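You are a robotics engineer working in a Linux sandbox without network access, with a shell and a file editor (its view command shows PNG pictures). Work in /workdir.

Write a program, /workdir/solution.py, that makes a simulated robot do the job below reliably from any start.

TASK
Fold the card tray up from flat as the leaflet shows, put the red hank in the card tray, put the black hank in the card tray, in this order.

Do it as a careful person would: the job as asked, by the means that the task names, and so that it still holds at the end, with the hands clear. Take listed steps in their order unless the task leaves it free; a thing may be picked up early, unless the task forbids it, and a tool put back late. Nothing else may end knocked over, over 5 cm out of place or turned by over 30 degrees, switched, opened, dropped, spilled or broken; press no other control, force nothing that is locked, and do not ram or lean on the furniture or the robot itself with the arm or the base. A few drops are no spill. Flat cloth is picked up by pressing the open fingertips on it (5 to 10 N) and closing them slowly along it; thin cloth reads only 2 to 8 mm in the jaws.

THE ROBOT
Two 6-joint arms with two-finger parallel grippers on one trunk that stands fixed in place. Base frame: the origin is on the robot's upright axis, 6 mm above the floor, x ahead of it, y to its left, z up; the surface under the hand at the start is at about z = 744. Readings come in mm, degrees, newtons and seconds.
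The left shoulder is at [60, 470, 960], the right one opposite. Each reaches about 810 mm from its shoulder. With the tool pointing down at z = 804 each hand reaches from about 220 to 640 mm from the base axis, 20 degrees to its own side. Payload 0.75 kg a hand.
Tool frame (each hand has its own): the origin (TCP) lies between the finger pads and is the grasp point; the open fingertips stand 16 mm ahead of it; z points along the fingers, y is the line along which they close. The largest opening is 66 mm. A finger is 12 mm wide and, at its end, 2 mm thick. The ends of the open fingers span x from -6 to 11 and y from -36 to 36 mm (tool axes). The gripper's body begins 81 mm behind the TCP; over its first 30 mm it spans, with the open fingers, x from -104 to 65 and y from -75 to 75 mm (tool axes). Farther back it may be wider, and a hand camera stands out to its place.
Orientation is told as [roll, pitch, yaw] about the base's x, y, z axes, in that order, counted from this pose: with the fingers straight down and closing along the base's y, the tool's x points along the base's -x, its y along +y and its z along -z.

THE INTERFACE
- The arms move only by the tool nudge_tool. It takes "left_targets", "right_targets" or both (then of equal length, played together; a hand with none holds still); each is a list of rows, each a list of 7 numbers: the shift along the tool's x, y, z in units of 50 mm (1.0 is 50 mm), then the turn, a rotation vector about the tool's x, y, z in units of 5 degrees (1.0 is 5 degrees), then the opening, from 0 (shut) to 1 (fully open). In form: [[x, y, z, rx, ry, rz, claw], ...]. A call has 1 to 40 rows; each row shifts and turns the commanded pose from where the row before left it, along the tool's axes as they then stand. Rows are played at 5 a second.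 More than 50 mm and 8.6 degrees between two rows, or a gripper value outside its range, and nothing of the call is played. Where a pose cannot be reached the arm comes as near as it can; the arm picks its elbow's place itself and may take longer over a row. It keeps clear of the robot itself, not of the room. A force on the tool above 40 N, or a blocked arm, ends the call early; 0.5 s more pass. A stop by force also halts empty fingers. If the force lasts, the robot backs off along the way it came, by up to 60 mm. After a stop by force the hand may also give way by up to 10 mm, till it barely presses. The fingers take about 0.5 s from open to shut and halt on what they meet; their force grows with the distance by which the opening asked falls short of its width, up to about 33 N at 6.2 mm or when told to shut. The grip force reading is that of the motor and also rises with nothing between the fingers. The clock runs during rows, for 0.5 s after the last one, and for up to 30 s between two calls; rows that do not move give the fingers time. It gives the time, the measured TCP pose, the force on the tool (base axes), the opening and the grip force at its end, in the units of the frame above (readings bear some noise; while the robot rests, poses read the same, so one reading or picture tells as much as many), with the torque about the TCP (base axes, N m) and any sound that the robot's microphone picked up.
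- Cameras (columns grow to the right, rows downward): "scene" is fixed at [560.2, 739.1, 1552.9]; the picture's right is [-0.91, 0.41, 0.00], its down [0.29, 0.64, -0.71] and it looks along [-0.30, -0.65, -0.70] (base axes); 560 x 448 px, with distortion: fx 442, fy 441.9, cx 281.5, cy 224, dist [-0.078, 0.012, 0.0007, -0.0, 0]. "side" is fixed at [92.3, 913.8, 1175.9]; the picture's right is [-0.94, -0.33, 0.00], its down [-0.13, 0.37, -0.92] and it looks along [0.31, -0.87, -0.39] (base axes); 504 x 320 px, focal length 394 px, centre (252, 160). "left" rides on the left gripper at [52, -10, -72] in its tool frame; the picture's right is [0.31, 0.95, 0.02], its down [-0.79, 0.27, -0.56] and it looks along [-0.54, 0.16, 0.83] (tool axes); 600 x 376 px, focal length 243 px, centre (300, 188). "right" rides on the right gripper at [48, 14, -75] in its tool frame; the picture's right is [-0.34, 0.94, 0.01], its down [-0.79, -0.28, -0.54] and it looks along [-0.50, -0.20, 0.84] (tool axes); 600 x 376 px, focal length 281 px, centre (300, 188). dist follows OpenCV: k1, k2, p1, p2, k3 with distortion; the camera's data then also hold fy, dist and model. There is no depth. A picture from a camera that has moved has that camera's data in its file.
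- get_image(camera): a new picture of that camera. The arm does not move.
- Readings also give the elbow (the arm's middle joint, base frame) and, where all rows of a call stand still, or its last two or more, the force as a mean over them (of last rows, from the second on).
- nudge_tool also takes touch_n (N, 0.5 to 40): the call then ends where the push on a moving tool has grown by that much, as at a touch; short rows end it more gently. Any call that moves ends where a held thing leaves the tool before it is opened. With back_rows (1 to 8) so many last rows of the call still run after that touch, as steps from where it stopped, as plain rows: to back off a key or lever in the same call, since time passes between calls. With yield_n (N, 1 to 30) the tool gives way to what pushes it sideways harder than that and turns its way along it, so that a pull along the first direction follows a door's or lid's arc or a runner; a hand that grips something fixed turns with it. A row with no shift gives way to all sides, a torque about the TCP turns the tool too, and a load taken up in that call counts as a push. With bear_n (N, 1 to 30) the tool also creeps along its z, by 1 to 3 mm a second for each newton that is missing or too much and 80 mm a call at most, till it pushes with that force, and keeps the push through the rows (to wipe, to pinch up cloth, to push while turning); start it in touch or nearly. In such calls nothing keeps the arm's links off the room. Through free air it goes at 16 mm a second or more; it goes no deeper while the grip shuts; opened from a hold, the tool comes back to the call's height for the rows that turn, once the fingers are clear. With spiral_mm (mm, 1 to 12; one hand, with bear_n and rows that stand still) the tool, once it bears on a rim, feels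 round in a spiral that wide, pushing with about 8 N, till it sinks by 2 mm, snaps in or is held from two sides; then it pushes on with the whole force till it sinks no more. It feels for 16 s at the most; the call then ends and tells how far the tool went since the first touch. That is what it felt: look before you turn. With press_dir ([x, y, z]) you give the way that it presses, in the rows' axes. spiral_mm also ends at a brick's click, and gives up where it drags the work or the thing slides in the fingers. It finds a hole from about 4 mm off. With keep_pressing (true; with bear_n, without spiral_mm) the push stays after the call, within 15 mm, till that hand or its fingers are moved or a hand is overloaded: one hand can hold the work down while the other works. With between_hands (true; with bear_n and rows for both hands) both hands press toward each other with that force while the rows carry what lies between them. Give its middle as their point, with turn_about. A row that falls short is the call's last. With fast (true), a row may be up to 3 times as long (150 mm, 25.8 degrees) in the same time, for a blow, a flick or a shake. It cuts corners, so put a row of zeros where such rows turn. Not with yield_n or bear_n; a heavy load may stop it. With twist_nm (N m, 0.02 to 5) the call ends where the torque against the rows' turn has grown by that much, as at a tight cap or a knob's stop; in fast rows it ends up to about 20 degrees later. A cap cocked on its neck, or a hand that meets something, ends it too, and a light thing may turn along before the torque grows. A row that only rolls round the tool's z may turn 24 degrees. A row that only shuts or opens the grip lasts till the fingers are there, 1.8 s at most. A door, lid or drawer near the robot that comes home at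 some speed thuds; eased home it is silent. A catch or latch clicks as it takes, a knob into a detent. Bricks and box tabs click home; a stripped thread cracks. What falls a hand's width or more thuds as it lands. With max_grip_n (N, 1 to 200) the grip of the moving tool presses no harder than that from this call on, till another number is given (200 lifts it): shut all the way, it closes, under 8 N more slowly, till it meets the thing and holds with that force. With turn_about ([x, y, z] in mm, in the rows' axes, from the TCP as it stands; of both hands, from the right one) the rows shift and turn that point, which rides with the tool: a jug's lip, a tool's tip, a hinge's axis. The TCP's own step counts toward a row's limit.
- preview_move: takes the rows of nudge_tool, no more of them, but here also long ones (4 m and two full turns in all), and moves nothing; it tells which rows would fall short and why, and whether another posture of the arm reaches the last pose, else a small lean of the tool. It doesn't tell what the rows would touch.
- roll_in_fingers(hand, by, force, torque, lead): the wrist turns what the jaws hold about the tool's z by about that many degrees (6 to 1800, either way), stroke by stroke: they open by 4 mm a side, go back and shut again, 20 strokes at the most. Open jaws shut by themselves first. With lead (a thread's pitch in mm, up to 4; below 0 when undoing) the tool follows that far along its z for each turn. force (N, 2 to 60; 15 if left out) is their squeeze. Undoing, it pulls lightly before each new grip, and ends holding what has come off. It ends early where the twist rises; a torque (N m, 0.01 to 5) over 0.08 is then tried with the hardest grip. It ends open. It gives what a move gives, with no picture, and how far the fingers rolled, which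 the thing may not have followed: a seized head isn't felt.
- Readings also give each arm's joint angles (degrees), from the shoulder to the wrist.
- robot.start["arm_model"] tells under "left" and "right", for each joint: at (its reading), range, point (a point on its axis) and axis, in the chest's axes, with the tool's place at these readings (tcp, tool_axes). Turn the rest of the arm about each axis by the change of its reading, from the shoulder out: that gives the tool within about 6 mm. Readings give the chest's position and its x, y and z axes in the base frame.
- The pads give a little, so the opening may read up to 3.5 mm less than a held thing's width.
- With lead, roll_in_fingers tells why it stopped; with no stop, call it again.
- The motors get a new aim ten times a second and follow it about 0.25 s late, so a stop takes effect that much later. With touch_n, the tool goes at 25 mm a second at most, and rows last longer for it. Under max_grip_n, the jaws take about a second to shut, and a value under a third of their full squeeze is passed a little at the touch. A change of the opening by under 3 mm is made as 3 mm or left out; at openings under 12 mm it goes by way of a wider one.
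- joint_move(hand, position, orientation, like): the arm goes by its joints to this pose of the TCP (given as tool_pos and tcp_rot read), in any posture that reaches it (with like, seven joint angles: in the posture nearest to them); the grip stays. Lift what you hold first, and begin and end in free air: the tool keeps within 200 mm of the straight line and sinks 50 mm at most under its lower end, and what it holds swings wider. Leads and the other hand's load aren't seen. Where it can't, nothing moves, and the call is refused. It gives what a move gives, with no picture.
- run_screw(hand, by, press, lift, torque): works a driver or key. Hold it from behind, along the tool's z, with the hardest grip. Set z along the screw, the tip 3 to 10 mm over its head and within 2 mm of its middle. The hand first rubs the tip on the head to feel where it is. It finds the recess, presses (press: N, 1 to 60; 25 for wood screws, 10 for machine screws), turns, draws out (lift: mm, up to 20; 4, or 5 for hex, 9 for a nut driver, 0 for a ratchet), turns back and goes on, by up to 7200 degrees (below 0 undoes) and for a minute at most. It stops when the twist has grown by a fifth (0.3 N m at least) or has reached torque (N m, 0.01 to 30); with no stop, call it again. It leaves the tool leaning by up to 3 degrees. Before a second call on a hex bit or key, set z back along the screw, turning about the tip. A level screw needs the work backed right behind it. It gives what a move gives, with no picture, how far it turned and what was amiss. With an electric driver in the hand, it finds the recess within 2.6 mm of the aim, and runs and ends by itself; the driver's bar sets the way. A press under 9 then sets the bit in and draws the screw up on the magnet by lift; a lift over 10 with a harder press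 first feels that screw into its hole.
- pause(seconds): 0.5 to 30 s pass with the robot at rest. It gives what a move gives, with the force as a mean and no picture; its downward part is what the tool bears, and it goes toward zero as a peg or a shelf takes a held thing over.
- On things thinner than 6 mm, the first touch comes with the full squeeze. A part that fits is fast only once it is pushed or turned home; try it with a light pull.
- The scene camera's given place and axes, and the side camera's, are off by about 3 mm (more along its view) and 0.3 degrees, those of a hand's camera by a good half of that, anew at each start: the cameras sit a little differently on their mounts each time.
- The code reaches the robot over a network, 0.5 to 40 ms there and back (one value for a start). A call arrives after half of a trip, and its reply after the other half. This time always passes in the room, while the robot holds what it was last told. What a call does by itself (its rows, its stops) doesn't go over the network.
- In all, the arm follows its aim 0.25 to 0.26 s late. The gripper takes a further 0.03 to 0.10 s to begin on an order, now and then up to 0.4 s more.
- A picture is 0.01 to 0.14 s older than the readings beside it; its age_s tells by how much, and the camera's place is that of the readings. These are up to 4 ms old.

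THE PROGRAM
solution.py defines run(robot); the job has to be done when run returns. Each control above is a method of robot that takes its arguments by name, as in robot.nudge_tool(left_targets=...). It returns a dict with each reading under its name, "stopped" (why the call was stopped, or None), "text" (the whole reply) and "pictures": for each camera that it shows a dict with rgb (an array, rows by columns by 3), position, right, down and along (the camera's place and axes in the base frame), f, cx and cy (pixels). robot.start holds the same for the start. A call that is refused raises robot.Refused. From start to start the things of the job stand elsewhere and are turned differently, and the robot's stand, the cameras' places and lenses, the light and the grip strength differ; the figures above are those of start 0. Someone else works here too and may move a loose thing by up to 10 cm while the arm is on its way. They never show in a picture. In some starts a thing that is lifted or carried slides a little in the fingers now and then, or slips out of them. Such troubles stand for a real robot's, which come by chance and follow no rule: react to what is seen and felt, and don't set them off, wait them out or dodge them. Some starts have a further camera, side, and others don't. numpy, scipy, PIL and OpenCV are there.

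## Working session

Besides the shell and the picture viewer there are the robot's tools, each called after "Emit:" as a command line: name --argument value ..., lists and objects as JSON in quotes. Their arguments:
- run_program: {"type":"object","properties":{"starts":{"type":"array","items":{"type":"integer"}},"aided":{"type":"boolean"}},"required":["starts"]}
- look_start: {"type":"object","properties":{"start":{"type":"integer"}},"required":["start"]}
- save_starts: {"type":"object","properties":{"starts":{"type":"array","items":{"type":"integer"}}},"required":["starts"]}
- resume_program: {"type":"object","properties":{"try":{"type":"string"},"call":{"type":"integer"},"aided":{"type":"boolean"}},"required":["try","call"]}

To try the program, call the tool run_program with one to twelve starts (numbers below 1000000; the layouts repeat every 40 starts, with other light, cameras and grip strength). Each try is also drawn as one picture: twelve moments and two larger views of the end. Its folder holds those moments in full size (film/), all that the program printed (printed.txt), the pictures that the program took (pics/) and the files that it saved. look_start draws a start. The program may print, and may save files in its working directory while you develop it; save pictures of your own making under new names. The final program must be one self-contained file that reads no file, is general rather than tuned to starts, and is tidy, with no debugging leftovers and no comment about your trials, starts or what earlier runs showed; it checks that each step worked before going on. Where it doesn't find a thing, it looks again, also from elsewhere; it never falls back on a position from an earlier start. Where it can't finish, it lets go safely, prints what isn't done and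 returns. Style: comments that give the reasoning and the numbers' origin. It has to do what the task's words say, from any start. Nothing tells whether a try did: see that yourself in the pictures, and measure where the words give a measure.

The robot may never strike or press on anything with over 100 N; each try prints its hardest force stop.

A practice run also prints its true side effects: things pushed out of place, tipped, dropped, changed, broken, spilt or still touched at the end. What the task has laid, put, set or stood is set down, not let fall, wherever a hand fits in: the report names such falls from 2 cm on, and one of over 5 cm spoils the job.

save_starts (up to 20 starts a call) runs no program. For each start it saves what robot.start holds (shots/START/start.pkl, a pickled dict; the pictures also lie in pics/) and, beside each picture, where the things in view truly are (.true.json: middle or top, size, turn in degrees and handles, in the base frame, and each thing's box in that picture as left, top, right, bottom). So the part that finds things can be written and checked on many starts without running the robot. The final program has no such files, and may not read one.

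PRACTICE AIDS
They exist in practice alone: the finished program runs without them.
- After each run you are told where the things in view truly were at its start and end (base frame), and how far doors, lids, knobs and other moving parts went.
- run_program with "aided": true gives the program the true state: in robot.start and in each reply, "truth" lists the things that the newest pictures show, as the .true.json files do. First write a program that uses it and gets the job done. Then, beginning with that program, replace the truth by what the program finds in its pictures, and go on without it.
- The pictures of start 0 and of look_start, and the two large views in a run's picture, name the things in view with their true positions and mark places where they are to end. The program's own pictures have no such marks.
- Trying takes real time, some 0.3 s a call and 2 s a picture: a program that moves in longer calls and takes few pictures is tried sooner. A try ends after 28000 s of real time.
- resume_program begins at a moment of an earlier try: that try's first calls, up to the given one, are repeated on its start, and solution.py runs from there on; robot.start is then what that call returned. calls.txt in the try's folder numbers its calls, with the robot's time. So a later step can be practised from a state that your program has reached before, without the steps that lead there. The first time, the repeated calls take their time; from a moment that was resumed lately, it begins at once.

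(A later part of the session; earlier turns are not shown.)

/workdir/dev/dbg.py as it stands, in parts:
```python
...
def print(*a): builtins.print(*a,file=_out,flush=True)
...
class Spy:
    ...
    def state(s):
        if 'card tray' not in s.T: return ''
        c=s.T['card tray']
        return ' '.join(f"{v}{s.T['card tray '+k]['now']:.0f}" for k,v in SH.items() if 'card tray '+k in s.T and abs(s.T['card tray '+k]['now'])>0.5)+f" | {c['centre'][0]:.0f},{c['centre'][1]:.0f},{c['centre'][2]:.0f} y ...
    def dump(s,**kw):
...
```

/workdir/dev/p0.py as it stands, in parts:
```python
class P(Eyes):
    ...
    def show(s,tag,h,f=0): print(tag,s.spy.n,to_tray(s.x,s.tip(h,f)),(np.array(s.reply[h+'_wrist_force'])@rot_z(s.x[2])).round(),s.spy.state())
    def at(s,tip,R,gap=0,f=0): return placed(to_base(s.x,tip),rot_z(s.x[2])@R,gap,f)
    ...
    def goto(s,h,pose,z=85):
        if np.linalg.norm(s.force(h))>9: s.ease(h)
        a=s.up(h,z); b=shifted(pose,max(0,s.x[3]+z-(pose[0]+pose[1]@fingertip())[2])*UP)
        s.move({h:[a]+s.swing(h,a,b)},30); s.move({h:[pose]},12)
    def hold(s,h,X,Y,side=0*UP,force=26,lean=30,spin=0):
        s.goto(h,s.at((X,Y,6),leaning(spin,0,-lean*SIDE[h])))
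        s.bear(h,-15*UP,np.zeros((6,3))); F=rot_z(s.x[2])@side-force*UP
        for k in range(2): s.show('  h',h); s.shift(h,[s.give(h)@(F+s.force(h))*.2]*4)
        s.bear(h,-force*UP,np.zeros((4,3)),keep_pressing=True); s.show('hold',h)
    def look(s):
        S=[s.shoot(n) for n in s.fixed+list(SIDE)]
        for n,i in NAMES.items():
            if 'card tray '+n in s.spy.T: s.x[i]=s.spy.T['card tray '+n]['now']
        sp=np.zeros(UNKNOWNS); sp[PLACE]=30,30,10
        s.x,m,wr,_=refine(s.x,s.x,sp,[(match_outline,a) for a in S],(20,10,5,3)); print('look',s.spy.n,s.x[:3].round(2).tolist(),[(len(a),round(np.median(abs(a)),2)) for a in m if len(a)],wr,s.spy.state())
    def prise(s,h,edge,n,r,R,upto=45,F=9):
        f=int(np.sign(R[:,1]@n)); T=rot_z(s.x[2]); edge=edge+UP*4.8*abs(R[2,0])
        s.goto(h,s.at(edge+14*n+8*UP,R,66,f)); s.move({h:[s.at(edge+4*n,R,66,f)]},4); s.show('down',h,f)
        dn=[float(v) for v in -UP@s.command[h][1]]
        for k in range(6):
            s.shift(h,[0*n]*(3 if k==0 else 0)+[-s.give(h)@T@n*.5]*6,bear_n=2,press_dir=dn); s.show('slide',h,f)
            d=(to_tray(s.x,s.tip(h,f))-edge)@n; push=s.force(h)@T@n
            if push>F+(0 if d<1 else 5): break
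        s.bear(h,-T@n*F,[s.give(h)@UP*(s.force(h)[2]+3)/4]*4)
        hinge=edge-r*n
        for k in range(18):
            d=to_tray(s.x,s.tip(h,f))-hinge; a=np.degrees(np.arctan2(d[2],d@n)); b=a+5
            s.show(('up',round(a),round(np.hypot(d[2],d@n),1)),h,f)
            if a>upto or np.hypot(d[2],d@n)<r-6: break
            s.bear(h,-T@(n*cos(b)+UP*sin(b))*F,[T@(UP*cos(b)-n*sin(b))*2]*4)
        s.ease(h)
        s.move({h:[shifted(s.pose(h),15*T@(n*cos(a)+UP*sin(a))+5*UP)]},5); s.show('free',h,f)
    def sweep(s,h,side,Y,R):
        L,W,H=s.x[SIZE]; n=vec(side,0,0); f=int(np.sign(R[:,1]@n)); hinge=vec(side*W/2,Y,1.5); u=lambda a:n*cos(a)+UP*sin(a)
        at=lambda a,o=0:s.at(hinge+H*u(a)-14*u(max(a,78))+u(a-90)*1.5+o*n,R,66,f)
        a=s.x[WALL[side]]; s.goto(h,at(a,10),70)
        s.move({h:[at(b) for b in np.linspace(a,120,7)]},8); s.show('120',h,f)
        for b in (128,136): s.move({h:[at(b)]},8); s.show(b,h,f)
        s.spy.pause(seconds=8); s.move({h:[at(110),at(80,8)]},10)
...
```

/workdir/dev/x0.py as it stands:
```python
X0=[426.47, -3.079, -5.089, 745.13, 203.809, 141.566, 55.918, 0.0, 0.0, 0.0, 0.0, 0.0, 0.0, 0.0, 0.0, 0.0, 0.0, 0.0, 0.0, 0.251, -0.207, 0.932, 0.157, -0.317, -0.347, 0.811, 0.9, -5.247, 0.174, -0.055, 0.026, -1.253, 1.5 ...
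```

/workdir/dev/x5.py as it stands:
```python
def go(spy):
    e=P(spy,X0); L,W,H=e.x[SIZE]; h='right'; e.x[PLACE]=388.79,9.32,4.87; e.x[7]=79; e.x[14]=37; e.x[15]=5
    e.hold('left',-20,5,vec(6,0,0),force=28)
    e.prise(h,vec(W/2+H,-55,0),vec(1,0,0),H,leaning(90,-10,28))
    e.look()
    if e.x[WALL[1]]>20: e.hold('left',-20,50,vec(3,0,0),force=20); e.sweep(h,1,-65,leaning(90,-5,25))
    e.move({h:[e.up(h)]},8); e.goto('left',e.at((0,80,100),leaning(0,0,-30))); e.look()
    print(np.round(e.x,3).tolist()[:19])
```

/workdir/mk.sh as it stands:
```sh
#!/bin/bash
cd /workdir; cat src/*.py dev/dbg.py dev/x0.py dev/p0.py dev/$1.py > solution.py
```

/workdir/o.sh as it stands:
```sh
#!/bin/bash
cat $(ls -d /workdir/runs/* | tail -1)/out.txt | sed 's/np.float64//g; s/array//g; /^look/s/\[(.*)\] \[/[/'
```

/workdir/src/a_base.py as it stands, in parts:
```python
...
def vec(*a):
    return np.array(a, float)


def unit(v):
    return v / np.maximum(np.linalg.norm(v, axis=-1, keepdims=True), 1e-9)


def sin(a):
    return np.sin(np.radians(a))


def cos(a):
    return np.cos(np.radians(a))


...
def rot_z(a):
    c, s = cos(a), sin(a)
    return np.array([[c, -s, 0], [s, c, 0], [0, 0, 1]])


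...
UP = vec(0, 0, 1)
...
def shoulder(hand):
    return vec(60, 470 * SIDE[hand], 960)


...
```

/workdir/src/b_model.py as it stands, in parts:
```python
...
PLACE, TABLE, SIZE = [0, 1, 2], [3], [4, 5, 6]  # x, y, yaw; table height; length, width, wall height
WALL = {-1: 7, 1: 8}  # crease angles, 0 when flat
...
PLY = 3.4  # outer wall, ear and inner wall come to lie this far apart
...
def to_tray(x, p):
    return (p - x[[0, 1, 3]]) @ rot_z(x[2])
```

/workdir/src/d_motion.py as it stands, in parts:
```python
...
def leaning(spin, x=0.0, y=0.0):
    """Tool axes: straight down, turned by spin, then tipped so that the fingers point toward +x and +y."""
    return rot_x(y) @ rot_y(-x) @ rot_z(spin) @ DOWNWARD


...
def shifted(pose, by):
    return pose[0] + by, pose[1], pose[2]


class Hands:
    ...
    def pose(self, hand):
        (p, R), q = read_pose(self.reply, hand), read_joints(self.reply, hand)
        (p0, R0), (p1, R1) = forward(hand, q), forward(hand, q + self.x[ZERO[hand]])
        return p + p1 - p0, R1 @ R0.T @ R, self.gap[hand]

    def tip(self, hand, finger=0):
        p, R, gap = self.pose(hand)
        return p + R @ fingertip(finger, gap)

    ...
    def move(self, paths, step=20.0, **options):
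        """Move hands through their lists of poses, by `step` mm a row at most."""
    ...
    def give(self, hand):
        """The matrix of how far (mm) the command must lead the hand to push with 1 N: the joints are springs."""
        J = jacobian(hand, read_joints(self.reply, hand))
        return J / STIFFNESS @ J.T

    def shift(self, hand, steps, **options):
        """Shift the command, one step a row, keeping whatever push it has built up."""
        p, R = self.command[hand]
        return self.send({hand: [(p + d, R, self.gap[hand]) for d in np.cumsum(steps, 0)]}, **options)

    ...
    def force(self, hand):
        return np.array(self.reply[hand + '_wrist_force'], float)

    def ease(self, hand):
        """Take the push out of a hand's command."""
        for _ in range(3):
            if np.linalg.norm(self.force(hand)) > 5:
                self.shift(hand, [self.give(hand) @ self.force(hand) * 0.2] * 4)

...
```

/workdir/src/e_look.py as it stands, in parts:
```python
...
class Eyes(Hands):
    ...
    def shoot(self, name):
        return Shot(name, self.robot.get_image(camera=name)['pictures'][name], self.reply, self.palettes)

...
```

```bash
cd /workdir && python - <<'E'
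s=open('dev/p0.py').read()
a=s.index("    def prise"); b=s.index("    def sweep")
s=s[:a]+'''    def prise(s,h,edge,n,r,R,upto=45,F=9,z=85):
        f=int(np.sign(R[:,1]@n)); T=rot_z(s.x[2]); edge=edge+UP*4.8*abs(R[2,0])
        s.goto(h,s.at(edge+14*n+8*UP,R,66,f),z); s.move({h:[s.at(edge+4*n-UP,R,66,f)]},4); s.show('down',h,f)
        for k in range(8):
            d=(to_tray(s.x,s.tip(h,f))-edge)@n; felt=s.force(h)@T
            if felt@n>F-1+(0 if d<2 else 5): break
            s.shift(h,[s.give(h)@T@(felt-4*UP-n*(felt@n+4))*.7/3]*3); s.show('slide',h,f)
        hinge=edge-r*n
        for k in range(25):
            d=to_tray(s.x,s.tip(h,f))-hinge; a=np.degrees(np.arctan2(d[2],d@n)); b=a+2
            s.show(('up',round(a),round(np.hypot(d[2],d@n),1)),h,f)
            if a>upto or np.hypot(d[2],d@n)<r-6: break
            t=UP*cos(b)-n*sin(b); err=s.force(h)@T-F*(n*cos(b)+UP*sin(b))
            err-=t*min(err@t,0)
            s.shift(h,[(s.give(h)@T@err*.6+T@t*5)/3]*3)
        s.ease(h)
        s.move({h:[shifted(s.pose(h),15*T@(n*cos(a)+UP*sin(a))+5*UP)]},5); s.show('free',h,f)
'''+s[b:]
open('dev/p0.py','w').write(s)
E
sed -i 's/-20,5,vec/-20,20,vec/; s/W\/2+H,-55/W\/2+H,-70/' dev/x5.py; bash mk.sh x5
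```

```text
(no output)
```

Emit:
resume_program --try "024_start0" --call 160 --aided true

```text
start 0: the program ran to its end; ended at 284 s after 30 calls; force stops 0; side effects: none; picture: runs/027_start0/film.png
truly, at the start (base frame, mm): card tray middle [456.0, -8.0, 746.0], turned -98.0 degrees; red hank middle [319.0, 414.0, 756.0], turned -129.0 degrees; card tray inside top [460.0, -9.0, 747.0], turned -98.0 degrees; black hank middle [429.0, -391.0, 756.0], turned -161.0 degrees; card tray left front ear middle [376.0, 134.0, 746.0], turned to 0.0 degrees (shut 90.0, open 0.0); card tray left inner wall middle [482.0, 181.0, 746.0], turned to 0.0 degrees (shut 90.0, open 0.0); card tray left wall top middle [478.0, 151.0, 746.0], turned to 0.0 degrees (shut 90.0, open 0.0); card tray left outer wall middle [473.0, 120.0, 746.0], turned to 0.0 degrees (shut 90.0, open 0.0); card tray front wall middle [357.0, 5.0, 746.0], turned to 0.0 degrees (shut 90.0, open 0.0); card tray right front ear middle [340.0, -124.0, 746.0], turned to 0.0 degrees (shut 90.0, open 0.0); card tray left back ear middle [571.0, 108.0, 746.0], turned to 0.0 degrees (shut 90.0, open 0.0); card tray right outer wall middle [438.0, -137.0, 746.0], turned to 0.0 degrees (shut 90.0, open 0.0); card tray right wall top middle [434.0, -168.0, 746.0], turned to 0.0 degrees (shut 90.0, open 0.0); card tray right inner wall middle [430.0, -198.0, 746.0], turned to 0.0 degrees (shut 90.0, open 0.0); card tray back wall middle [555.0, -22.0, 746.0], turned to 0.0 degrees (shut 90.0, open 0.0); card tray right back ear middle [536.0, -151.0, 746.0], turned to 0.0 degrees (shut 90.0, open 0.0)
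truly, at the end (base frame, mm): card tray middle [390.0, 7.0, 746.0], turned -86.0 degrees; red hank middle [319.0, 414.0, 756.0], turned -129.0 degrees; card tray inside top [394.0, 8.0, 747.0], turned -86.0 degrees; black hank middle [429.0, -391.0, 756.0], turned -161.0 degrees; card tray back wall middle [490.0, 15.0, 747.0], turned to 1.8 degrees (shut 90.0, open 0.0); card tray left outer wall middle [380.0, 137.0, 746.0], turned to 0.0 degrees (shut 90.0, open 0.0); card tray left front ear middle [303.0, 131.0, 772.0], turned to -0.7 degrees (shut 90.0, open 0.0); card tray right back ear middle [498.0, -115.0, 747.0], turned to 0.0 degrees (shut 90.0, open 0.0); card tray left wall top middle [377.0, 168.0, 746.0], turned to 0.1 degrees (shut 90.0, open 0.0); card tray front wall middle [313.0, 1.0, 773.0], turned to 79.1 degrees (shut 90.0, open 0.0); card tray left back ear middle [478.0, 145.0, 747.0], turned to 0.0 degrees (shut 90.0, open 0.0); card tray right outer wall middle [400.0, -122.0, 746.0], turned to -0.0 degrees (shut 90.0, open 0.0); card tray left inner wall middle [375.0, 198.0, 746.0], turned to -0.0 degrees (shut 90.0, open 0.0); card tray right wall top middle [403.0, -152.0, 748.0], turned to 37.3 degrees (shut 90.0, open 0.0); card tray right inner wall middle [404.0, -175.0, 769.0], turned to 5.3 degrees (shut 90.0, open 0.0); card tray right front ear middle [323.0, -129.0, 772.0], turned to -1.4 degrees (shut 90.0, open 0.0)
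truly, parts that move: card tray left front ear turns from 90 (shut) to 0 (open) degrees: 0 at the start, -0.7 to 0 on the way, -0.7 at the end; card tray left inner wall turns from 90 (shut) to 0 (open) degrees: 0 at the start, 0 to 0 on the way, -0 at the end; card tray left wall top turns from 90 (shut) to 0 (open) degrees: 0 at the start, 0 to 0.1 on the way, 0.1 at the end; card tray left outer wall turns from 90 (shut) to 0 (open) degrees: 0 at the start, 0 to 0 on the way, 0 at the end; card tray front wall turns from 90 (shut) to 0 (open) degrees: 0 at the start, 0 to 79.1 on the way, 79.1 at the end; card tray right front ear turns from 90 (shut) to 0 (open) degrees: 0 at the start, -1.4 to 0 on the way, -1.4 at the end; card tray left back ear turns from 90 (shut) to 0 (open) degrees: 0 at the start, 0 to 0 on the way, 0 at the end; card tray right outer wall turns from 90 (shut) to 0 (open) degrees: 0 at the start, 0 to 0 on the way, -0 at the end
```

```bash
cd /workdir && bash o.sh
```

```text
  h 3 [-18.5  18.6   2.5] [ 0.  2. 16.] F79 lf-1 rf-1 Rt37 Ri5 | 390,8,746 y5 t0
  h 4 [-18.3  19.1   2.2] [-7. -2. 21.] F79 lf-1 rf-1 Rt37 Ri5 | 390,8,746 y5 t0
hold 6 [-18.1  18.8   2.1] [-9.  6. 34.] F79 lf-1 rf-1 Rt37 Ri5 | 390,8,746 y5 t0
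down 9 [132.9 -69.9   1.6] [ 9.  4. -0.] F79 lf-1 rf-1 Rt37 Ri5 | 390,7,746 y5 t0
slide 10 [128.7 -66.2   1.6] [ 8. -1.  3.] F79 lf-1 rf-1 Rt37 Ri5 | 390,7,746 y5 t0
slide 11 [128.1 -66.    1.7] [14.  1.  2.] F79 lf-1 rf-1 Rt37 Ri5 | 390,7,746 y5 t0
('up', -1, (57.3)) 11 [128.1 -66.    1.7] [14.  1.  2.] F79 lf-1 rf-1 Rt37 Ri5 | 390,7,746 y5 t0
('up', 5, (57.3)) 12 [127.8 -65.9   7.3] [ 4. -4. -2.] F79 B6 lf-1 rf-1 Rt37 Ri5 | 390,7,746 y5 t0
('up', 5, (56.9)) 13 [127.5 -66.1   7.6] [18.  5. -3.] F79 B6 lf-1 rf-1 Rt37 Ri5 | 390,7,746 y5 t0
('up', 13, (57.5)) 14 [126.9 -65.7  14.8] [ 4. -2. -3.] F79 B13 lf-1 rf-1 Rt37 Ri5 | 390,7,746 y5 t0
('up', 14, (56.8)) 15 [125.9 -66.2  16. ] [18.  5. -3.] F79 B14 lf-1 rf-1 Rt37 Ri5 | 390,7,746 y4 t0
('up', 39, (32.7)) 16 [ 96.1 -34.1  22.8] [-2. -0. -1.] F79 B2 lf-1 rf-1 Rt37 Ri5 | 390,7,746 y4 t0
free 17 [113.2 -37.9  40.7] [-7. -3.  1.] F79 B2 lf-1 rf-1 Rt37 Ri5 | 390,7,746 y4 t0
look 21 [389.12, 9.11, 4.75] [0, 2, 1, 0] F79 B2 lf-1 rf-1 Rt37 Ri5 | 390,7,746 y4 t0
look 30 [389.22, 8.85, 4.93] [1, 0, 2, 0] F79 B2 lf-1 rf-1 Rt37 Ri5 | 390,7,746 y4 t0
[389.223, 8.85, 4.928, 745.13, 203.809, 141.566, 55.918, 79.1, 1.8, -1.4, -0.7, 0.0, 0.0, -0.0, 37.3, 5.3, 0.0, 0.1, -0.0]
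```

```bash
cd /workdir && python - <<'E'
s=open('dev/p0.py').read()
a=s.index("    def prise"); b=s.index("    def sweep")
s=s[:a]+'''    def prise(s,h,edge,n,r,R,upto=45,F=12,z=85,lift=3):
        f=int(np.sign(R[:,1]@n)); T=rot_z(s.x[2]); edge=edge+UP*4.8*abs(R[2,0])
        s.goto(h,s.at(edge+16*n+8*UP,R,66,f),z); s.move({h:[s.at(edge+4*n+1.5*UP,R,66,f)]},4); s.show('down',h,f)
        tare=s.force(h)@T
        for k in range(8):
            d=(to_tray(s.x,s.tip(h,f))-edge)@n; felt=s.force(h)@T-tare
            if felt@n>F-1.5: break
            s.shift(h,[s.give(h)@T@(felt-3*UP-n*min(felt@n+(2 if k==0 else 5),F))*.8/3]*3); s.show('slide',h,f)
        hinge=edge-r*n; u=lambda a:n*cos(a)+UP*sin(a)
        lead=lambda a:T@u(a)*r+s.give(h)@T@(lift*u(a+90)-F*u(a))
        last=T@n*r+s.give(h)@T@(-felt[2]*UP-F*n)
        for b in range(0,100,8):
            s.shift(h,[(lead(b)-last)/4]*4); last=lead(b)
            d=to_tray(s.x,s.tip(h,f))-hinge; a=np.degrees(np.arctan2(d[2],d@n))
            s.show(('up',b,round(a),round(np.hypot(d[2],d@n),1)),h,f)
            if a>upto or np.hypot(d[2],d@n)<r-6: break
        s.spy.pause(seconds=4)
        s.shift(h,[s.give(h)@T@u(a)*F/8]*8); s.show('eased',h,f)
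        s.ease(h)
        s.move({h:[shifted(s.pose(h),12*T@u(a)+5*UP)]},5); s.show('free',h,f)
'''+s[b:]
open('dev/p0.py','w').write(s)
E
bash mk.sh x5
```

```text
(no output)
```

Emit:
resume_program --try "024_start0" --call 160 --aided true

```text
start 0: the program ran to its end; ended at 292 s after 32 calls; force stops 1, the hardest at 40 N; side effects: none; picture: runs/028_start0/film.png
truly, at the start (base frame, mm): card tray middle [456.0, -8.0, 746.0], turned -98.0 degrees; red hank middle [319.0, 414.0, 756.0], turned -129.0 degrees; card tray inside top [460.0, -9.0, 747.0], turned -98.0 degrees; black hank middle [429.0, -391.0, 756.0], turned -161.0 degrees; card tray left front ear middle [376.0, 134.0, 746.0], turned to 0.0 degrees (shut 90.0, open 0.0); card tray left inner wall middle [482.0, 181.0, 746.0], turned to 0.0 degrees (shut 90.0, open 0.0); card tray left wall top middle [478.0, 151.0, 746.0], turned to 0.0 degrees (shut 90.0, open 0.0); card tray left outer wall middle [473.0, 120.0, 746.0], turned to 0.0 degrees (shut 90.0, open 0.0); card tray front wall middle [357.0, 5.0, 746.0], turned to 0.0 degrees (shut 90.0, open 0.0); card tray right front ear middle [340.0, -124.0, 746.0], turned to 0.0 degrees (shut 90.0, open 0.0); card tray left back ear middle [571.0, 108.0, 746.0], turned to 0.0 degrees (shut 90.0, open 0.0); card tray right outer wall middle [438.0, -137.0, 746.0], turned to 0.0 degrees (shut 90.0, open 0.0); card tray right wall top middle [434.0, -168.0, 746.0], turned to 0.0 degrees (shut 90.0, open 0.0); card tray right inner wall middle [430.0, -198.0, 746.0], turned to 0.0 degrees (shut 90.0, open 0.0); card tray back wall middle [555.0, -22.0, 746.0], turned to 0.0 degrees (shut 90.0, open 0.0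); card tray right back ear middle [536.0, -151.0, 746.0], turned to 0.0 degrees (shut 90.0, open 0.0)
truly, at the end (base frame, mm): card tray middle [388.0, 7.0, 746.0], turned -87.0 degrees; red hank middle [319.0, 414.0, 756.0], turned -129.0 degrees; card tray inside top [392.0, 7.0, 747.0], turned -87.0 degrees; black hank middle [429.0, -391.0, 756.0], turned -161.0 degrees; card tray right back ear middle [493.0, -118.0, 746.0], turned to 0.0 degrees (shut 90.0, open 0.0); card tray left outer wall middle [381.0, 136.0, 746.0], turned to 0.1 degrees (shut 90.0, open 0.0); card tray left front ear middle [303.0, 133.0, 772.0], turned to -0.7 degrees (shut 90.0, open 0.0); card tray left wall top middle [379.0, 167.0, 746.0], turned to 0.1 degrees (shut 90.0, open 0.0); card tray front wall middle [311.0, 3.0, 773.0], turned to 79.0 degrees (shut 90.0, open 0.0); card tray back wall middle [487.0, 12.0, 746.0], turned to -0.0 degrees (shut 90.0, open 0.0); card tray left back ear middle [479.0, 142.0, 746.0], turned to 0.0 degrees (shut 90.0, open 0.0); card tray left inner wall middle [377.0, 198.0, 746.0], turned to -0.0 degrees (shut 90.0, open 0.0); card tray right outer wall middle [395.0, -123.0, 746.0], turned to 0.1 degrees (shut 90.0, open 0.0); card tray right inner wall middle [397.0, -176.0, 769.0], turned to 5.3 degrees (shut 90.0, open 0.0); card tray right wall top middle [396.0, -153.0, 748.0], turned to 37.2 degrees (shut 90.0, open 0.0); leaflet middle [734.0, -10.0, 877.0], turned -93.0 degrees
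truly, parts that move: card tray left front ear turns from 90 (shut) to 0 (open) degrees: 0 at the start, -0.7 to 0 on the way, -0.7 at the end; card tray left inner wall turns from 90 (shut) to 0 (open) degrees: 0 at the start, 0 to 0 on the way, -0 at the end; card tray left wall top turns from 90 (shut) to 0 (open) degrees: 0 at the start, 0 to 0.1 on the way, 0.1 at the end; card tray left outer wall turns from 90 (shut) to 0 (open) degrees: 0 at the start, 0 to 0.1 on the way, 0.1 at the end; card tray front wall turns from 90 (shut) to 0 (open) degrees: 0 at the start, 0 to 79.1 on the way, 79 at the end; card tray right front ear turns from 90 (shut) to 0 (open) degrees: 0 at the start, -1.4 to 0 on the way, -1.4 at the end; card tray left back ear turns from 90 (shut) to 0 (open) degrees: 0 at the start, 0 to 0 on the way, 0 at the end; card tray right outer wall turns from 90 (shut) to 0 (open) degrees: 0 at the start, 0 to 0.1 on the way, 0.1 at the end
```

```bash
cd /workdir && bash o.sh
```

```text
  h 3 [-18.5  18.6   2.5] [ 0.  2. 16.] F79 lf-1 rf-1 Rt37 Ri5 | 390,8,746 y5 t0
  h 4 [-18.3  19.1   2.2] [-7. -2. 21.] F79 lf-1 rf-1 Rt37 Ri5 | 390,8,746 y5 t0
hold 6 [-18.1  18.8   2.1] [-9.  6. 34.] F79 lf-1 rf-1 Rt37 Ri5 | 390,8,746 y5 t0
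down 9 [131.5 -70.4   1.6] [ 9.  4. -1.] F79 lf-1 rf-1 Rt37 Ri5 | 390,7,746 y5 t0
slide 10 [131.2 -70.6   1.6] [ 8.  3. -0.] F79 lf-1 rf-1 Rt37 Ri5 | 390,7,746 y5 t0
slide 11 [128.1 -69.1   1.7] [12.  3.  1.] F79 lf-1 rf-1 Rt37 Ri5 | 390,7,746 y5 t0
slide 12 [128.1 -69.6   1.5] [14.  1.  3.] F79 lf-1 rf-1 Rt37 Ri5 | 390,7,746 y5 t0
slide 13 [127.9 -69.7   1.6] [21.  5. -1.] F79 lf-1 rf-1 Rt37 Ri5 | 390,7,746 y5 t0
('up', 0, 0, (56.8)) 14 [127.6 -69.7   2.2] [15.  2. -1.] F79 lf-1 rf-1 Rt37 Ri5 | 390,7,746 y4 t0
('up', 8, 6, (56.2)) 15 [126.6 -70.5   8.1] [21.  5. -1.] F79 B6 lf-1 rf-1 Rt37 Ri5 | 390,7,746 y4 t0
   >> 16 ['stopped in row 4 (left hand): the force on the tool passed its limit at 40 N (the readings are from after the stop); the commanded pose is now the measured one']
('up', 16, 8, (53.9)) 16 [124.1 -71.4  10. ] [-2. -0.  0.] F79 lf-1 rf-1 Rt37 Ri5 | 388,7,746 y3 t0
('up', 24, 3, (48.5)) 17 [119.2 -73.3   4.9] [ 7.  3. -2.] F79 lf-1 rf-1 Rt37 Ri5 | 388,7,746 y3 t0
eased 19 [ 167.6 -118.9   30.4] [-7. -2.  1.] F79 lf-1 rf-1 Rt37 Ri5 | 388,7,746 y3 t0
free 21 [ 166.3 -107.8   20.9] [-7. -2.  1.] F79 lf-1 rf-1 Rt37 Ri5 | 388,7,746 y3 t0
look 25 [387.47, 8.33, 3.49] [0, 2, 1, 0] F79 lf-1 rf-1 Rt37 Ri5 | 388,7,746 y3 t0
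look 32 [386.89, 8.33, 3.36] [5, 0, 4, 0] F79 lf-1 rf-1 Rt37 Ri5 | 388,7,746 y3 t0
[386.888, 8.332, 3.362, 745.13, 203.809, 141.566, 55.918, 79.0, -0.0, -1.4, -0.7, 0.0, 0.0, 0.1, 37.2, 5.3, 0.1, 0.1, -0.0]
```

```bash
cd /workdir
python - <<'E'
s=open('dev/p0.py').read()
a=s.index("    def prise"); b=s.index("    def sweep")
s=s[:a]+'''    def press(s,h,force,steps):
        side=unit(np.cross(UP,s.tip(h)-shoulder(h))); force=force-side*(force@side)
        return s.shift(h,steps,bear_n=float(np.clip(np.linalg.norm(force),1,30)),press_dir=[float(v) for v in unit(force)@s.command[h][1]])
    def prise(s,h,edge,n,r,R,upto=45,F=7,z=85,lift=3):
        f=int(np.sign(R[:,1]@n)); T=rot_z(s.x[2]); edge=edge+UP*4.8*abs(R[2,0])
        s.goto(h,s.at(edge+16*n+8*UP,R,66,f),z); s.move({h:[s.at(edge+6*n,R,66,f),s.at(edge-UP,R,66,f)]},4); s.show('down',h,f)
        side=unit(np.cross(UP,s.tip(h)-shoulder(h))); C=s.give(h)
        hinge=edge-r*n; u=lambda a:T@(n*cos(a)+UP*sin(a))
        s.shift(h,[C@(-2*UP-2*u(0))/4]*4); s.show('touch',h,f)
        s.shift(h,[C@(-(F-4)*u(0))/4]*4); s.show('load',h,f)
        s.press(h,-F*u(0),np.zeros((4,3))); s.show('press',h,f)
        lead=lambda a:u(a)*r+C@(lift*u(a+90)-(F-2)*u(a))
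        last=u(0)*r+C@(-2*UP-(F-2)*u(0))
        for b in range(0,100,8):
            if s.press(h,-F*u(b),[(lead(b)-last)/5]*5): break
            last=lead(b)
            d=to_tray(s.x,s.tip(h,f))-hinge; a=np.degrees(np.arctan2(d[2],d@n))
            s.show(('up',b,round(a),round(np.hypot(d[2],d@n),1)),h,f)
            if np.hypot(d[2],d@n)<r-6: break
            if a>upto:
                s.spy.pause(seconds=3)
                s.shift(h,[s.give(h)@u(a)*(F-2)/8]*8); s.show('eased',h,f); break
        s.move({h:[shifted(s.pose(h),12*u(a)+5*UP)]},5); s.show('free',h,f)
'''+s[b:]
open('dev/p0.py','w').write(s)
E
sed -i "s/-20,20,vec(6,0,0),force=28/-25,-40,vec(4,0,0),force=22/" dev/x5.py; bash mk.sh x5
```

```text
(no output)
```

Emit:
resume_program --try "024_start0" --call 160 --aided true

```text
start 0: the program ran to its end; ended at 327 s after 48 calls; force stops 0; side effects: none; picture: runs/029_start0/film.png
truly, at the start (base frame, mm): card tray middle [456.0, -8.0, 746.0], turned -98.0 degrees; red hank middle [319.0, 414.0, 756.0], turned -129.0 degrees; card tray inside top [460.0, -9.0, 747.0], turned -98.0 degrees; black hank middle [429.0, -391.0, 756.0], turned -161.0 degrees; card tray left front ear middle [376.0, 134.0, 746.0], turned to 0.0 degrees (shut 90.0, open 0.0); card tray left inner wall middle [482.0, 181.0, 746.0], turned to 0.0 degrees (shut 90.0, open 0.0); card tray left wall top middle [478.0, 151.0, 746.0], turned to 0.0 degrees (shut 90.0, open 0.0); card tray left outer wall middle [473.0, 120.0, 746.0], turned to 0.0 degrees (shut 90.0, open 0.0); card tray front wall middle [357.0, 5.0, 746.0], turned to 0.0 degrees (shut 90.0, open 0.0); card tray right front ear middle [340.0, -124.0, 746.0], turned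 to 0.0 degrees (shut 90.0, open 0.0); card tray left back ear middle [571.0, 108.0, 746.0], turned to 0.0 degrees (shut 90.0, open 0.0); card tray right outer wall middle [438.0, -137.0, 746.0], turned to 0.0 degrees (shut 90.0, open 0.0); card tray right wall top middle [434.0, -168.0, 746.0], turned to 0.0 degrees (shut 90.0, open 0.0); card tray right inner wall middle [430.0, -198.0, 746.0], turned to 0.0 degrees (shut 90.0, open 0.0); card tray back wall middle [555.0, -22.0, 746.0], turned to 0.0 degrees (shut 90.0, open 0.0); card tray right back ear middle [536.0, -151.0, 746.0], turned to 0.0 degrees (shut 90.0, open 0.0)
truly, at the end (base frame, mm): card tray middle [385.0, 4.0, 746.0], turned -88.0 degrees; red hank middle [319.0, 414.0, 756.0], turned -129.0 degrees; card tray inside top [389.0, 5.0, 747.0], turned -88.0 degrees; black hank middle [429.0, -391.0, 756.0], turned -161.0 degrees; card tray back wall middle [463.0, 7.0, 773.0], turned to 79.3 degrees (shut 90.0, open 0.0); card tray right back ear middle [467.0, -123.0, 772.0], turned to -1.4 degrees (shut 90.0, open 0.0); card tray left back ear middle [459.0, 137.0, 772.0], turned to -1.3 degrees (shut 90.0, open 0.0); card tray left outer wall middle [381.0, 134.0, 746.0], turned to 0.0 degrees (shut 90.0, open 0.0); card tray left front ear middle [304.0, 132.0, 772.0], turned to -0.7 degrees (shut 90.0, open 0.0); card tray right outer wall middle [390.0, -125.0, 746.0], turned to 0.0 degrees (shut 90.0, open 0.0); card tray left wall top middle [380.0, 165.0, 746.0], turned to 0.1 degrees (shut 90.0, open 0.0); card tray front wall middle [308.0, 2.0, 773.0], turned to 79.1 degrees (shut 90.0, open 0.0); card tray right wall top middle [391.0, -156.0, 748.0], turned to 37.2 degrees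 (shut 90.0, open 0.0); card tray left inner wall middle [379.0, 196.0, 746.0], turned to -0.0 degrees (shut 90.0, open 0.0); card tray right inner wall middle [391.0, -178.0, 768.0], turned to 5.3 degrees (shut 90.0, open 0.0); card tray right front ear middle [312.0, -128.0, 772.0], turned to -1.4 degrees (shut 90.0, open 0.0)
truly, parts that move: card tray left front ear turns from 90 (shut) to 0 (open) degrees: 0 at the start, -0.7 to 0 on the way, -0.7 at the end; card tray left inner wall turns from 90 (shut) to 0 (open) degrees: 0 at the start, 0 to 0 on the way, -0 at the end; card tray left wall top turns from 90 (shut) to 0 (open) degrees: 0 at the start, 0 to 0.1 on the way, 0.1 at the end; card tray left outer wall turns from 90 (shut) to 0 (open) degrees: 0 at the start, 0 to 0 on the way, 0 at the end; card tray front wall turns from 90 (shut) to 0 (open) degrees: 0 at the start, 0 to 79.1 on the way, 79.1 at the end; card tray right front ear turns from 90 (shut) to 0 (open) degrees: 0 at the start, -1.4 to 0 on the way, -1.4 at the end; card tray left back ear turns from 90 (shut) to 0 (open) degrees: 0 at the start, -1.3 to 0 on the way, -1.3 at the end; card tray right outer wall turns from 90 (shut) to 0 (open) degrees: 0 at the start, 0 to 0 on the way, 0 at the end
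```

```bash
cd /workdir && bash o.sh
```

```text
  h 3 [-23.2 -41.4   2.4] [ 0.  3. 15.] F79 lf-1 rf-1 Rt37 Ri5 | 390,8,746 y5 t0
  h 4 [-22.9 -41.    2.2] [-6.  1. 18.] F79 lf-1 rf-1 Rt37 Ri5 | 390,8,746 y5 t0
hold 6 [-22.8 -41.1   2. ] [-5.  0. 24.] F79 lf-1 rf-1 Rt37 Ri5 | 390,8,746 y5 t0
down 9 [131.2 -71.4   1.9] [ 8.  3. -1.] F79 lf-1 rf-1 Rt37 Ri5 | 390,8,746 y5 t0
touch 10 [129.8 -71.3   1.8] [9. 2. 2.] F79 lf-1 rf-1 Rt37 Ri5 | 390,8,746 y5 t0
load 11 [127.9 -70.3   1.9] [14.  3. -0.] F79 lf-1 rf-1 Rt37 Ri5 | 390,8,746 y5 t0
press 12 [127.8 -70.3   1.9] [13.  3. -0.] F79 lf-1 rf-1 Rt37 Ri5 | 390,8,746 y5 t0
('up', 0, 3, (57.1)) 13 [127.8 -70.2   5.4] [13.  2. -4.] F79 B4 lf-1 rf-1 Rt37 Ri5 | 390,8,746 y5 t0
('up', 8, 9, (56.9)) 14 [127.1 -70.6  10.7] [14.  4. -4.] F79 B9 lf-1 rf-1 Rt37 Ri5 | 390,8,746 y5 t0
('up', 16, 16, (57.0)) 15 [125.7 -70.6  17.5] [17.  5. -4.] F79 B16 lf-1 rf-1 Rt37 Ri5 | 390,7,746 y5 t0
('up', 24, 23, (57.0)) 16 [123.3 -70.5  24.4] [15.  4. -3.] F79 B24 lf-1 rf-1 Rt37 Ri5 | 390,7,746 y4 t0
('up', 32, 33, (56.7)) 17 [118.4 -70.7  33. ] [16.  4. -2.] F79 B34 lf-1 rf-1 Rt37 Ri5 | 390,7,746 y4 t0
('up', 40, 41, (56.9)) 18 [113.5 -70.8  39.8] [15.  4.  0.] F79 B43 lf-1 rf-1 Rt37 Ri5 | 390,7,746 y4 t0
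('up', 48, 50, (56.8)) 19 [107.6 -70.9  45.5] [15.  4.  3.] F79 B52 lf-1 rf-1 Rt37 Ri5 | 390,7,746 y4 t0
eased 21 [ 93.  -58.7  50.7] [-6. -3.  1.] F79 B26 lf-1 rf-1 Rt37 Ri5 | 390,7,746 y4 t0
free 22 [101.4 -61.7  55. ] [-6. -3.  0.] F79 B26 lf-1 rf-1 Rt37 Ri5 | 390,7,746 y4 t0
look 26 [389.25, 9.27, 4.87] [0, 0, 1, 0] F79 B26 lf-1 rf-1 Rt37 Ri5 | 390,7,746 y4 t0
  h 30 [-17.4  48.2   2.4] [-0.  2. 15.] F79 B26 lf-1 rf-1 Rt37 Ri5 | 389,7,746 y4 t0
  h 31 [-17.2  48.3   2.3] [-6. -0. 19.] F79 B26 lf-1 rf-1 Rt37 Ri5 | 390,7,746 y4 t0
hold 33 [-17.2  48.2   2.2] [-2.  1. 20.] F79 B26 lf-1 rf-1 Rt37 Ri5 | 390,7,746 y4 t0
120 36 [ 64.1 -75.2  39.4] [ 9.  3. -2.] F79 B92 lf-1 rf-1 Rt37 Ri5 | 386,4,746 y2 t0
128 37 [ 55.3 -74.8  38.3] [ 9. -1.  0.] F79 B106 lf-1 rf-1 rb-1 Rt37 Ri5 | 385,4,746 y2 t0
136 38 [ 42.1 -63.7  32.9] [ 5. -2.  4.] F79 B129 lf-1 rf-1 rb-4 Rt37 Ri5 | 385,4,746 y2 t0
look 48 [384.64, 6.0, 2.31] [29, 0, 1, 0] F79 B79 lf-1 lb-1 rf-1 rb-1 Rt37 Ri5 | 385,4,746 y2 t0
[384.636, 5.996, 2.307, 745.13, 203.809, 141.566, 55.918, 79.1, 79.3, -1.4, -0.7, -1.4, -1.3, 0.0, 37.2, 5.3, 0.0, 0.1, -0.0]
```

```bash
cd /workdir
cat >> dev/p0.py <<'E'
def ear(s,side,end):
    h='left' if end>0 else 'right'; L,W,H=s.x[SIZE]; R=leaning(-end*90,0,-end*12)
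    hinge=vec(side*(W/2+(H-4)*cos(s.x[WALL[side]])),end*(L/2-PLY),H-4)
    at=lambda a,r=42:s.at(hinge+r*vec(-side*sin(a),end*cos(a),0)+R[:,2]*20,R)
    s.goto(h,at(-35),H+20); s.move({h:[at(a) for a in range(-15,106,15)]},10); s.show('105',h)
    for a in (115,125): s.move({h:[at(a)]},8); s.show(a,h)
    s.spy.pause(seconds=5); s.move({h:[at(100),at(75),at(50),shifted(at(50),45*UP)]},12); s.show('off',h)
def fold_end(s,end,lean=40):
    h='left' if end>0 else 'right'; L,W,H=s.x[SIZE]
    def at(d,z,lean,gap,lead=1):
        R=leaning(0,0,-end*lean); return s.at((0,end*(L/2-d),z),R,gap,-end*lead)
    s.goto(h,at(-H-52,22,lean,6),H+20)
    for p in ((-H-15,28,lean,12),(-45,48,lean,36),(-20,H+4,lean,40),(0,H+12,lean,40),(28,H+10,lean,40),(-1.5,H-17,25,38,-1),(-1.5,H-19,10,34,-1),(-1.5,H-22,0,27,-1),(-1.5,H-27,0,18,-1),(-1.5,H-30,0,10,-1),(3.4,H-30,0,0,0)):
        s.move({h:[at(*p)]},8); s.show(p,h,-end*(p[4] if len(p)>4 else 1))
        if p[0]==28: s.shoot('side');s.shoot('scene')
    s.spy.pause(seconds=1); s.show(s.reply[h+'_finger_gap'],h)
    for p in ((3.4,H-30,0,16,0),(3.4,12,0,16,0),(3.4,12,0,0,0),(3.4,12,0,0,0),(3.4,12,0,24,0),(3.4,H+20,0,24,0)):
        s.move({h:[at(*p)]},8); s.show((p,s.reply[h+'_finger_gap']),h)
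E
cat > dev/x7.py <<'E'
def go(spy):
    e=P(spy,X0); L,W,H=e.x[SIZE]; h='right'; e.x[:19]=[384.636, 5.996, 2.307, 745.13, 203.809, 141.566, 55.918, 79.1, 79.3, -1.4, -0.7, -1.4, -1.3, 0.0, 37.2, 5.3, 0.0, 0.1, -0.0]
    e.hold('left',0,35,force=18,lean=25,spin=-90)
    ear(e,-1,-1); ear(e,1,-1); e.look()
    fold_end(e,-1); e.look()
    print(np.round(e.x,3).tolist()[:19])
E
sed -i "s/if 'card tray '+k in s.T and abs(s.T\['card tray '+k\]\['now'\])>0.5/if 'card tray '+k in s.T and abs(s.T['card tray '+k]['now'])>1.5/" dev/dbg.py; bash mk.sh x7
```

```text
(no output)
```

Emit:
resume_program --try "029_start0" --call 208 --aided true

```text
start 0: the program ran to its end; ended at 408 s after 50 calls; force stops 1, the hardest at 42 N; side effects: the hand isn't clear of lead tray; picture: runs/030_start0/film.png
truly, at the start (base frame, mm): card tray middle [456.0, -8.0, 746.0], turned -98.0 degrees; red hank middle [319.0, 414.0, 756.0], turned -129.0 degrees; card tray inside top [460.0, -9.0, 747.0], turned -98.0 degrees; black hank middle [429.0, -391.0, 756.0], turned -161.0 degrees; card tray left front ear middle [376.0, 134.0, 746.0], turned to 0.0 degrees (shut 90.0, open 0.0); card tray left inner wall middle [482.0, 181.0, 746.0], turned to 0.0 degrees (shut 90.0, open 0.0); card tray left wall top middle [478.0, 151.0, 746.0], turned to 0.0 degrees (shut 90.0, open 0.0); card tray left outer wall middle [473.0, 120.0, 746.0], turned to 0.0 degrees (shut 90.0, open 0.0); card tray front wall middle [357.0, 5.0, 746.0], turned to 0.0 degrees (shut 90.0, open 0.0); card tray right front ear middle [340.0, -124.0, 746.0], turned to 0.0 degrees (shut 90.0, open 0.0); card tray left back ear middle [571.0, 108.0, 746.0], turned to 0.0 degrees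 (shut 90.0, open 0.0); card tray right outer wall middle [438.0, -137.0, 746.0], turned to 0.0 degrees (shut 90.0, open 0.0); card tray right wall top middle [434.0, -168.0, 746.0], turned to 0.0 degrees (shut 90.0, open 0.0); card tray right inner wall middle [430.0, -198.0, 746.0], turned to 0.0 degrees (shut 90.0, open 0.0); card tray back wall middle [555.0, -22.0, 746.0], turned to 0.0 degrees (shut 90.0, open 0.0); card tray right back ear middle [536.0, -151.0, 746.0], turned to 0.0 degrees (shut 90.0, open 0.0)
truly, at the end (base frame, mm): card tray middle [341.0, 166.0, 746.0], turned -103.0 degrees; red hank middle [317.0, 418.0, 756.0], turned -130.0 degrees; card tray inside top [345.0, 165.0, 747.0], turned -103.0 degrees; black hank middle [429.0, -391.0, 756.0], turned -161.0 degrees; card tray right back ear middle [388.0, 21.0, 771.0], turned to 0.5 degrees (shut 90.0, open 0.0); card tray right outer wall middle [312.0, 40.0, 746.0], turned to 0.0 degrees (shut 90.0, open 0.0); card tray right inner wall middle [300.0, -11.0, 770.0], turned to 6.1 degrees (shut 90.0, open 0.0); card tray right wall top middle [305.0, 10.0, 748.0], turned to 39.8 degrees (shut 90.0, open 0.0); card tray back wall middle [418.0, 148.0, 773.0], turned to 73.9 degrees (shut 90.0, open 0.0); card tray right front ear middle [237.0, 56.0, 772.0], turned to 1.0 degrees (shut 90.0, open 0.0); card tray front wall middle [266.0, 183.0, 773.0], turned to 79.8 degrees (shut 90.0, open 0.0); card tray left back ear middle [448.0, 275.0, 771.0], turned to -1.0 degrees (shut 90.0, open 0.0); card tray left outer wall middle [370.0, 292.0, 746.0], turned to -0.0 degrees (shut 90.0, open 0.0); card tray left wall top middle [377.0, 323.0, 746.0], turned to 0.1 degrees (shut 90.0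, open 0.0); card tray left front ear middle [295.0, 310.0, 772.0], turned to -1.2 degrees (shut 90.0, open 0.0); card tray left inner wall middle [384.0, 353.0, 746.0], turned to -0.0 degrees (shut 90.0, open 0.0)
truly, parts that move: card tray left front ear turns from 90 (shut) to 0 (open) degrees: 0 at the start, -6.2 to 0 on the way, -1.2 at the end; card tray left inner wall turns from 90 (shut) to 0 (open) degrees: 0 at the start, 0 to 0 on the way, -0 at the end; card tray left wall top turns from 90 (shut) to 0 (open) degrees: 0 at the start, 0 to 0.1 on the way, 0.1 at the end; card tray left outer wall turns from 90 (shut) to 0 (open) degrees: 0 at the start, 0 to 0 on the way, -0 at the end; card tray front wall turns from 90 (shut) to 0 (open) degrees: 0 at the start, 0 to 136.9 on the way, 79.8 at the end; card tray right front ear turns from 90 (shut) to 0 (open) degrees: 0 at the start, -6.3 to 1.3 on the way, 1 at the end; card tray left back ear turns from 90 (shut) to 0 (open) degrees: 0 at the start, -1.3 to 0 on the way, -1 at the end; card tray right outer wall turns from 90 (shut) to 0 (open) degrees: 0 at the start, 0 to 2 on the way, 0 at the end
```

```bash
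cd /workdir && bash o.sh
```

```text
  h 3 [-12.2  26.8   4.1] [-2.  4. 18.] F79 B79 Rt37 Ri5 | 385,4,746 y2 t0
  h 4 [-12.2  26.9   4.2] [ 1. -0. 15.] F79 B79 Rt37 Ri5 | 385,4,746 y2 t0
hold 6 [-12.2  26.8   4.2] [-1.  2. 19.] F79 B79 Rt37 Ri5 | 385,4,746 y2 t0
105 9 [-33.7 -93.6  36.6] [-12. -22.  11.] F136 B79 lf-3 rf-4 Rt35 Ri5 | 388,6,746 y3 t0
   >> 10 ['stopped in row 3 (right hand): the force on the tool passed its limit at 42 N (the readings are from after the stop) (hand on the other arm); the commanded pose is now th']
115 10 [-25.6 -89.5  37.2] [-0. -0.  4.] F137 B79 lf-5 rf-5 Rt35 Ri5 | 392,9,746 y4 t0
125 11 [-27.  -87.7  36.2] [ -5. -15.   9.] F137 B79 lf-6 rf-6 Rt35 Ri5 | 392,9,746 y4 t0
off 13 [ -67.9 -105.3   74.9] [-1. -1. -2.] F81 B79 Rt35 Ri5 | 392,9,746 y4 t0
105 16 [ 43.2 -85.   32.5] [-3. -4.  1.] F80 B91 Rt35 Ri5 | 362,39,746 y-7 t0
115 17 [ 43.  -77.2  32.8] [-4. -3.  1.] F80 B88 Rt35 Ri5 | 359,42,746 y-7 t0
125 18 [ 46.6 -71.1  31.4] [-4. -4.  1.] F80 B84 Rt35 Ri5 | 357,48,746 y-6 t0
off 20 [  44.3 -118.6   74. ] [ 1. -0. -3.] F80 B79 Rt35 Ri5 | 355,48,746 y-8 t0
look 24 [354.1, 49.46, -7.57] [10, 1, 42, 5] F80 B79 Rt35 Ri5 | 355,48,746 y-8 t0
((-70.918), 28, 40, 12) 27 [  -0.  -173.2   27. ] [-2. -2.  1.] F80 B79 Rt42 Ri7 | 358,67,746 y-9 t0
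(-45, 48, 40, 36) 28 [   1.  -150.2   45.6] [-0. -2. -4.] F80 B79 Ro2 Rt63 Ri10 | 359,71,746 y-9 t0
(-20, (59.918), 40, 40) 29 [   0.2 -119.    62.2] [-1. -1.  1.] F80 B79 Rt40 Ri5 | 362,94,746 y-9 t0
(0, (67.918), 40, 40) 30 [   1.2 -101.6   67. ] [-2. -2.  1.] F80 B79 Ro2 Rt43 Ri6 | 364,106,746 y-9 t0
(28, (65.918), 40, 40) 31 [ -0.7 -75.6  65.5] [-1. -3.  2.] F80 B79 Ro2 Rt44 Ri7 | 367,129,746 y-10 t0
(-1.5, (38.918), 25, 38, -1) 34 [  -2.5 -102.8   39.6] [-3. -3.  1.] F80 B79 Ro2 Rt46 Ri7 | 367,133,746 y-10 t0
(-1.5, (36.918), 10, 34, -1) 35 [  17.7 -114.2   37.3] [ -2. -13.   4.] F80 B79 Rt40 Ri6 | 371,136,746 y-9 t0
(-1.5, (33.918), 0, 27, -1) 36 [  28.9 -114.4   41.7] [ -2. -28.  14.] F80 B79 Rt40 Ri6 | 372,137,746 y-9 t0
   >> 37 ['right hand out of reach, approached as far as the arm can: row 1 (row 1: the arm would meet the other arm; short by 9.0 mm and 2.0 degrees)']
(-1.5, (28.918), 0, 18, -1) 37 [  29.3 -109.9   41.7] [ -1. -24.  12.] F80 B79 Rt40 Ri6 | 372,137,746 y-9 t0
(-1.5, (25.918), 0, 10, -1) 38 [-36.7 -78.8  33.8] [ 1. -2. 10.] F80 B75 Rt45 Ri9 | 340,166,746 y-13 t0
   >> 39 ['right hand out of reach, approached as far as the arm can: row 1 (row 1: the arm would meet the other arm; short by 8.0 mm and 1.0 degrees)']
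(3.4, (25.918), 0, 0, 0) 39 [-36.6 -71.4  36. ] [3. 3. 8.] F80 B75 Rt44 Ri14 | 340,166,746 y-13 t0
11.3 40 [-36.6 -71.4  36. ] [3. 3. 8.] F80 B75 Rt44 Ri14 | 340,166,746 y-13 t0
   >> 41 ['right hand out of reach, approached as far as the arm can: row 1 (row 1: the arm would meet the other arm; short by 8.0 mm and 1.0 degrees)']
((3.4, (25.918), 0, 16, 0), 11.1) 41 [-36.6 -71.4  36. ] [ 0. -0.  9.] F80 B75 Rt44 Ri14 | 340,166,746 y-13 t0
   >> 42 ['right hand out of reach, approached as far as the arm can: row 1 (row 1: the arm would meet the other arm; short by 8.0 mm and 1.0 degrees)']
((3.4, 12, 0, 16, 0), 16.2) 42 [-36.8 -74.2  34.5] [ 1. -3.  3.] F80 B75 Rt45 Ri7 | 340,166,746 y-13 t0
   >> 43 ['right hand out of reach, approached as far as the arm can: row 1 (row 1: the arm would meet the other arm; short by 7.0 mm and 1.0 degrees)']
((3.4, 12, 0, 0, 0), 14.3) 43 [-36.9 -75.3  33.3] [ 1. -1.  6.] F80 B75 Rt45 Ri7 | 340,166,746 y-13 t0
   >> 44 ['right hand out of reach, approached as far as the arm can: row 1 (row 1: the arm would meet the other arm; short by 7.0 mm and 1.0 degrees)']
((3.4, 12, 0, 0, 0), 11.6) 44 [-36.3 -73.   35.7] [ 1.  1. 10.] F80 B75 Rt43 Ri14 | 340,166,746 y-13 t0
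   >> 45 ['right hand out of reach, approached as far as the arm can: row 1 (row 1: the arm would meet the other arm; short by 9.0 mm and 1.0 degrees)']
((3.4, 12, 0, 24, 0), 11.6) 45 [-36.3 -73.   35.7] [ 1. -1. 10.] F80 B75 Rt43 Ri14 | 340,166,746 y-13 t0
((3.4, (75.918), 0, 24, 0), 23.5) 46 [-11.  -95.7  71.7] [-0.  1. -2.] F80 B74 Rt40 Ri6 | 341,166,746 y-13 t0
look 50 [328.87, 77.36, -6.26] [103, 71, 57, 27] F80 B74 Rt40 Ri6 | 341,166,746 y-13 t0
[328.865, 77.361, -6.264, 745.13, 203.809, 141.566, 55.918, 79.8, 73.9, 1.0, -1.2, 0.5, -1.0, 0.0, 39.8, 6.1, -0.0, 0.1, -0.0]
```

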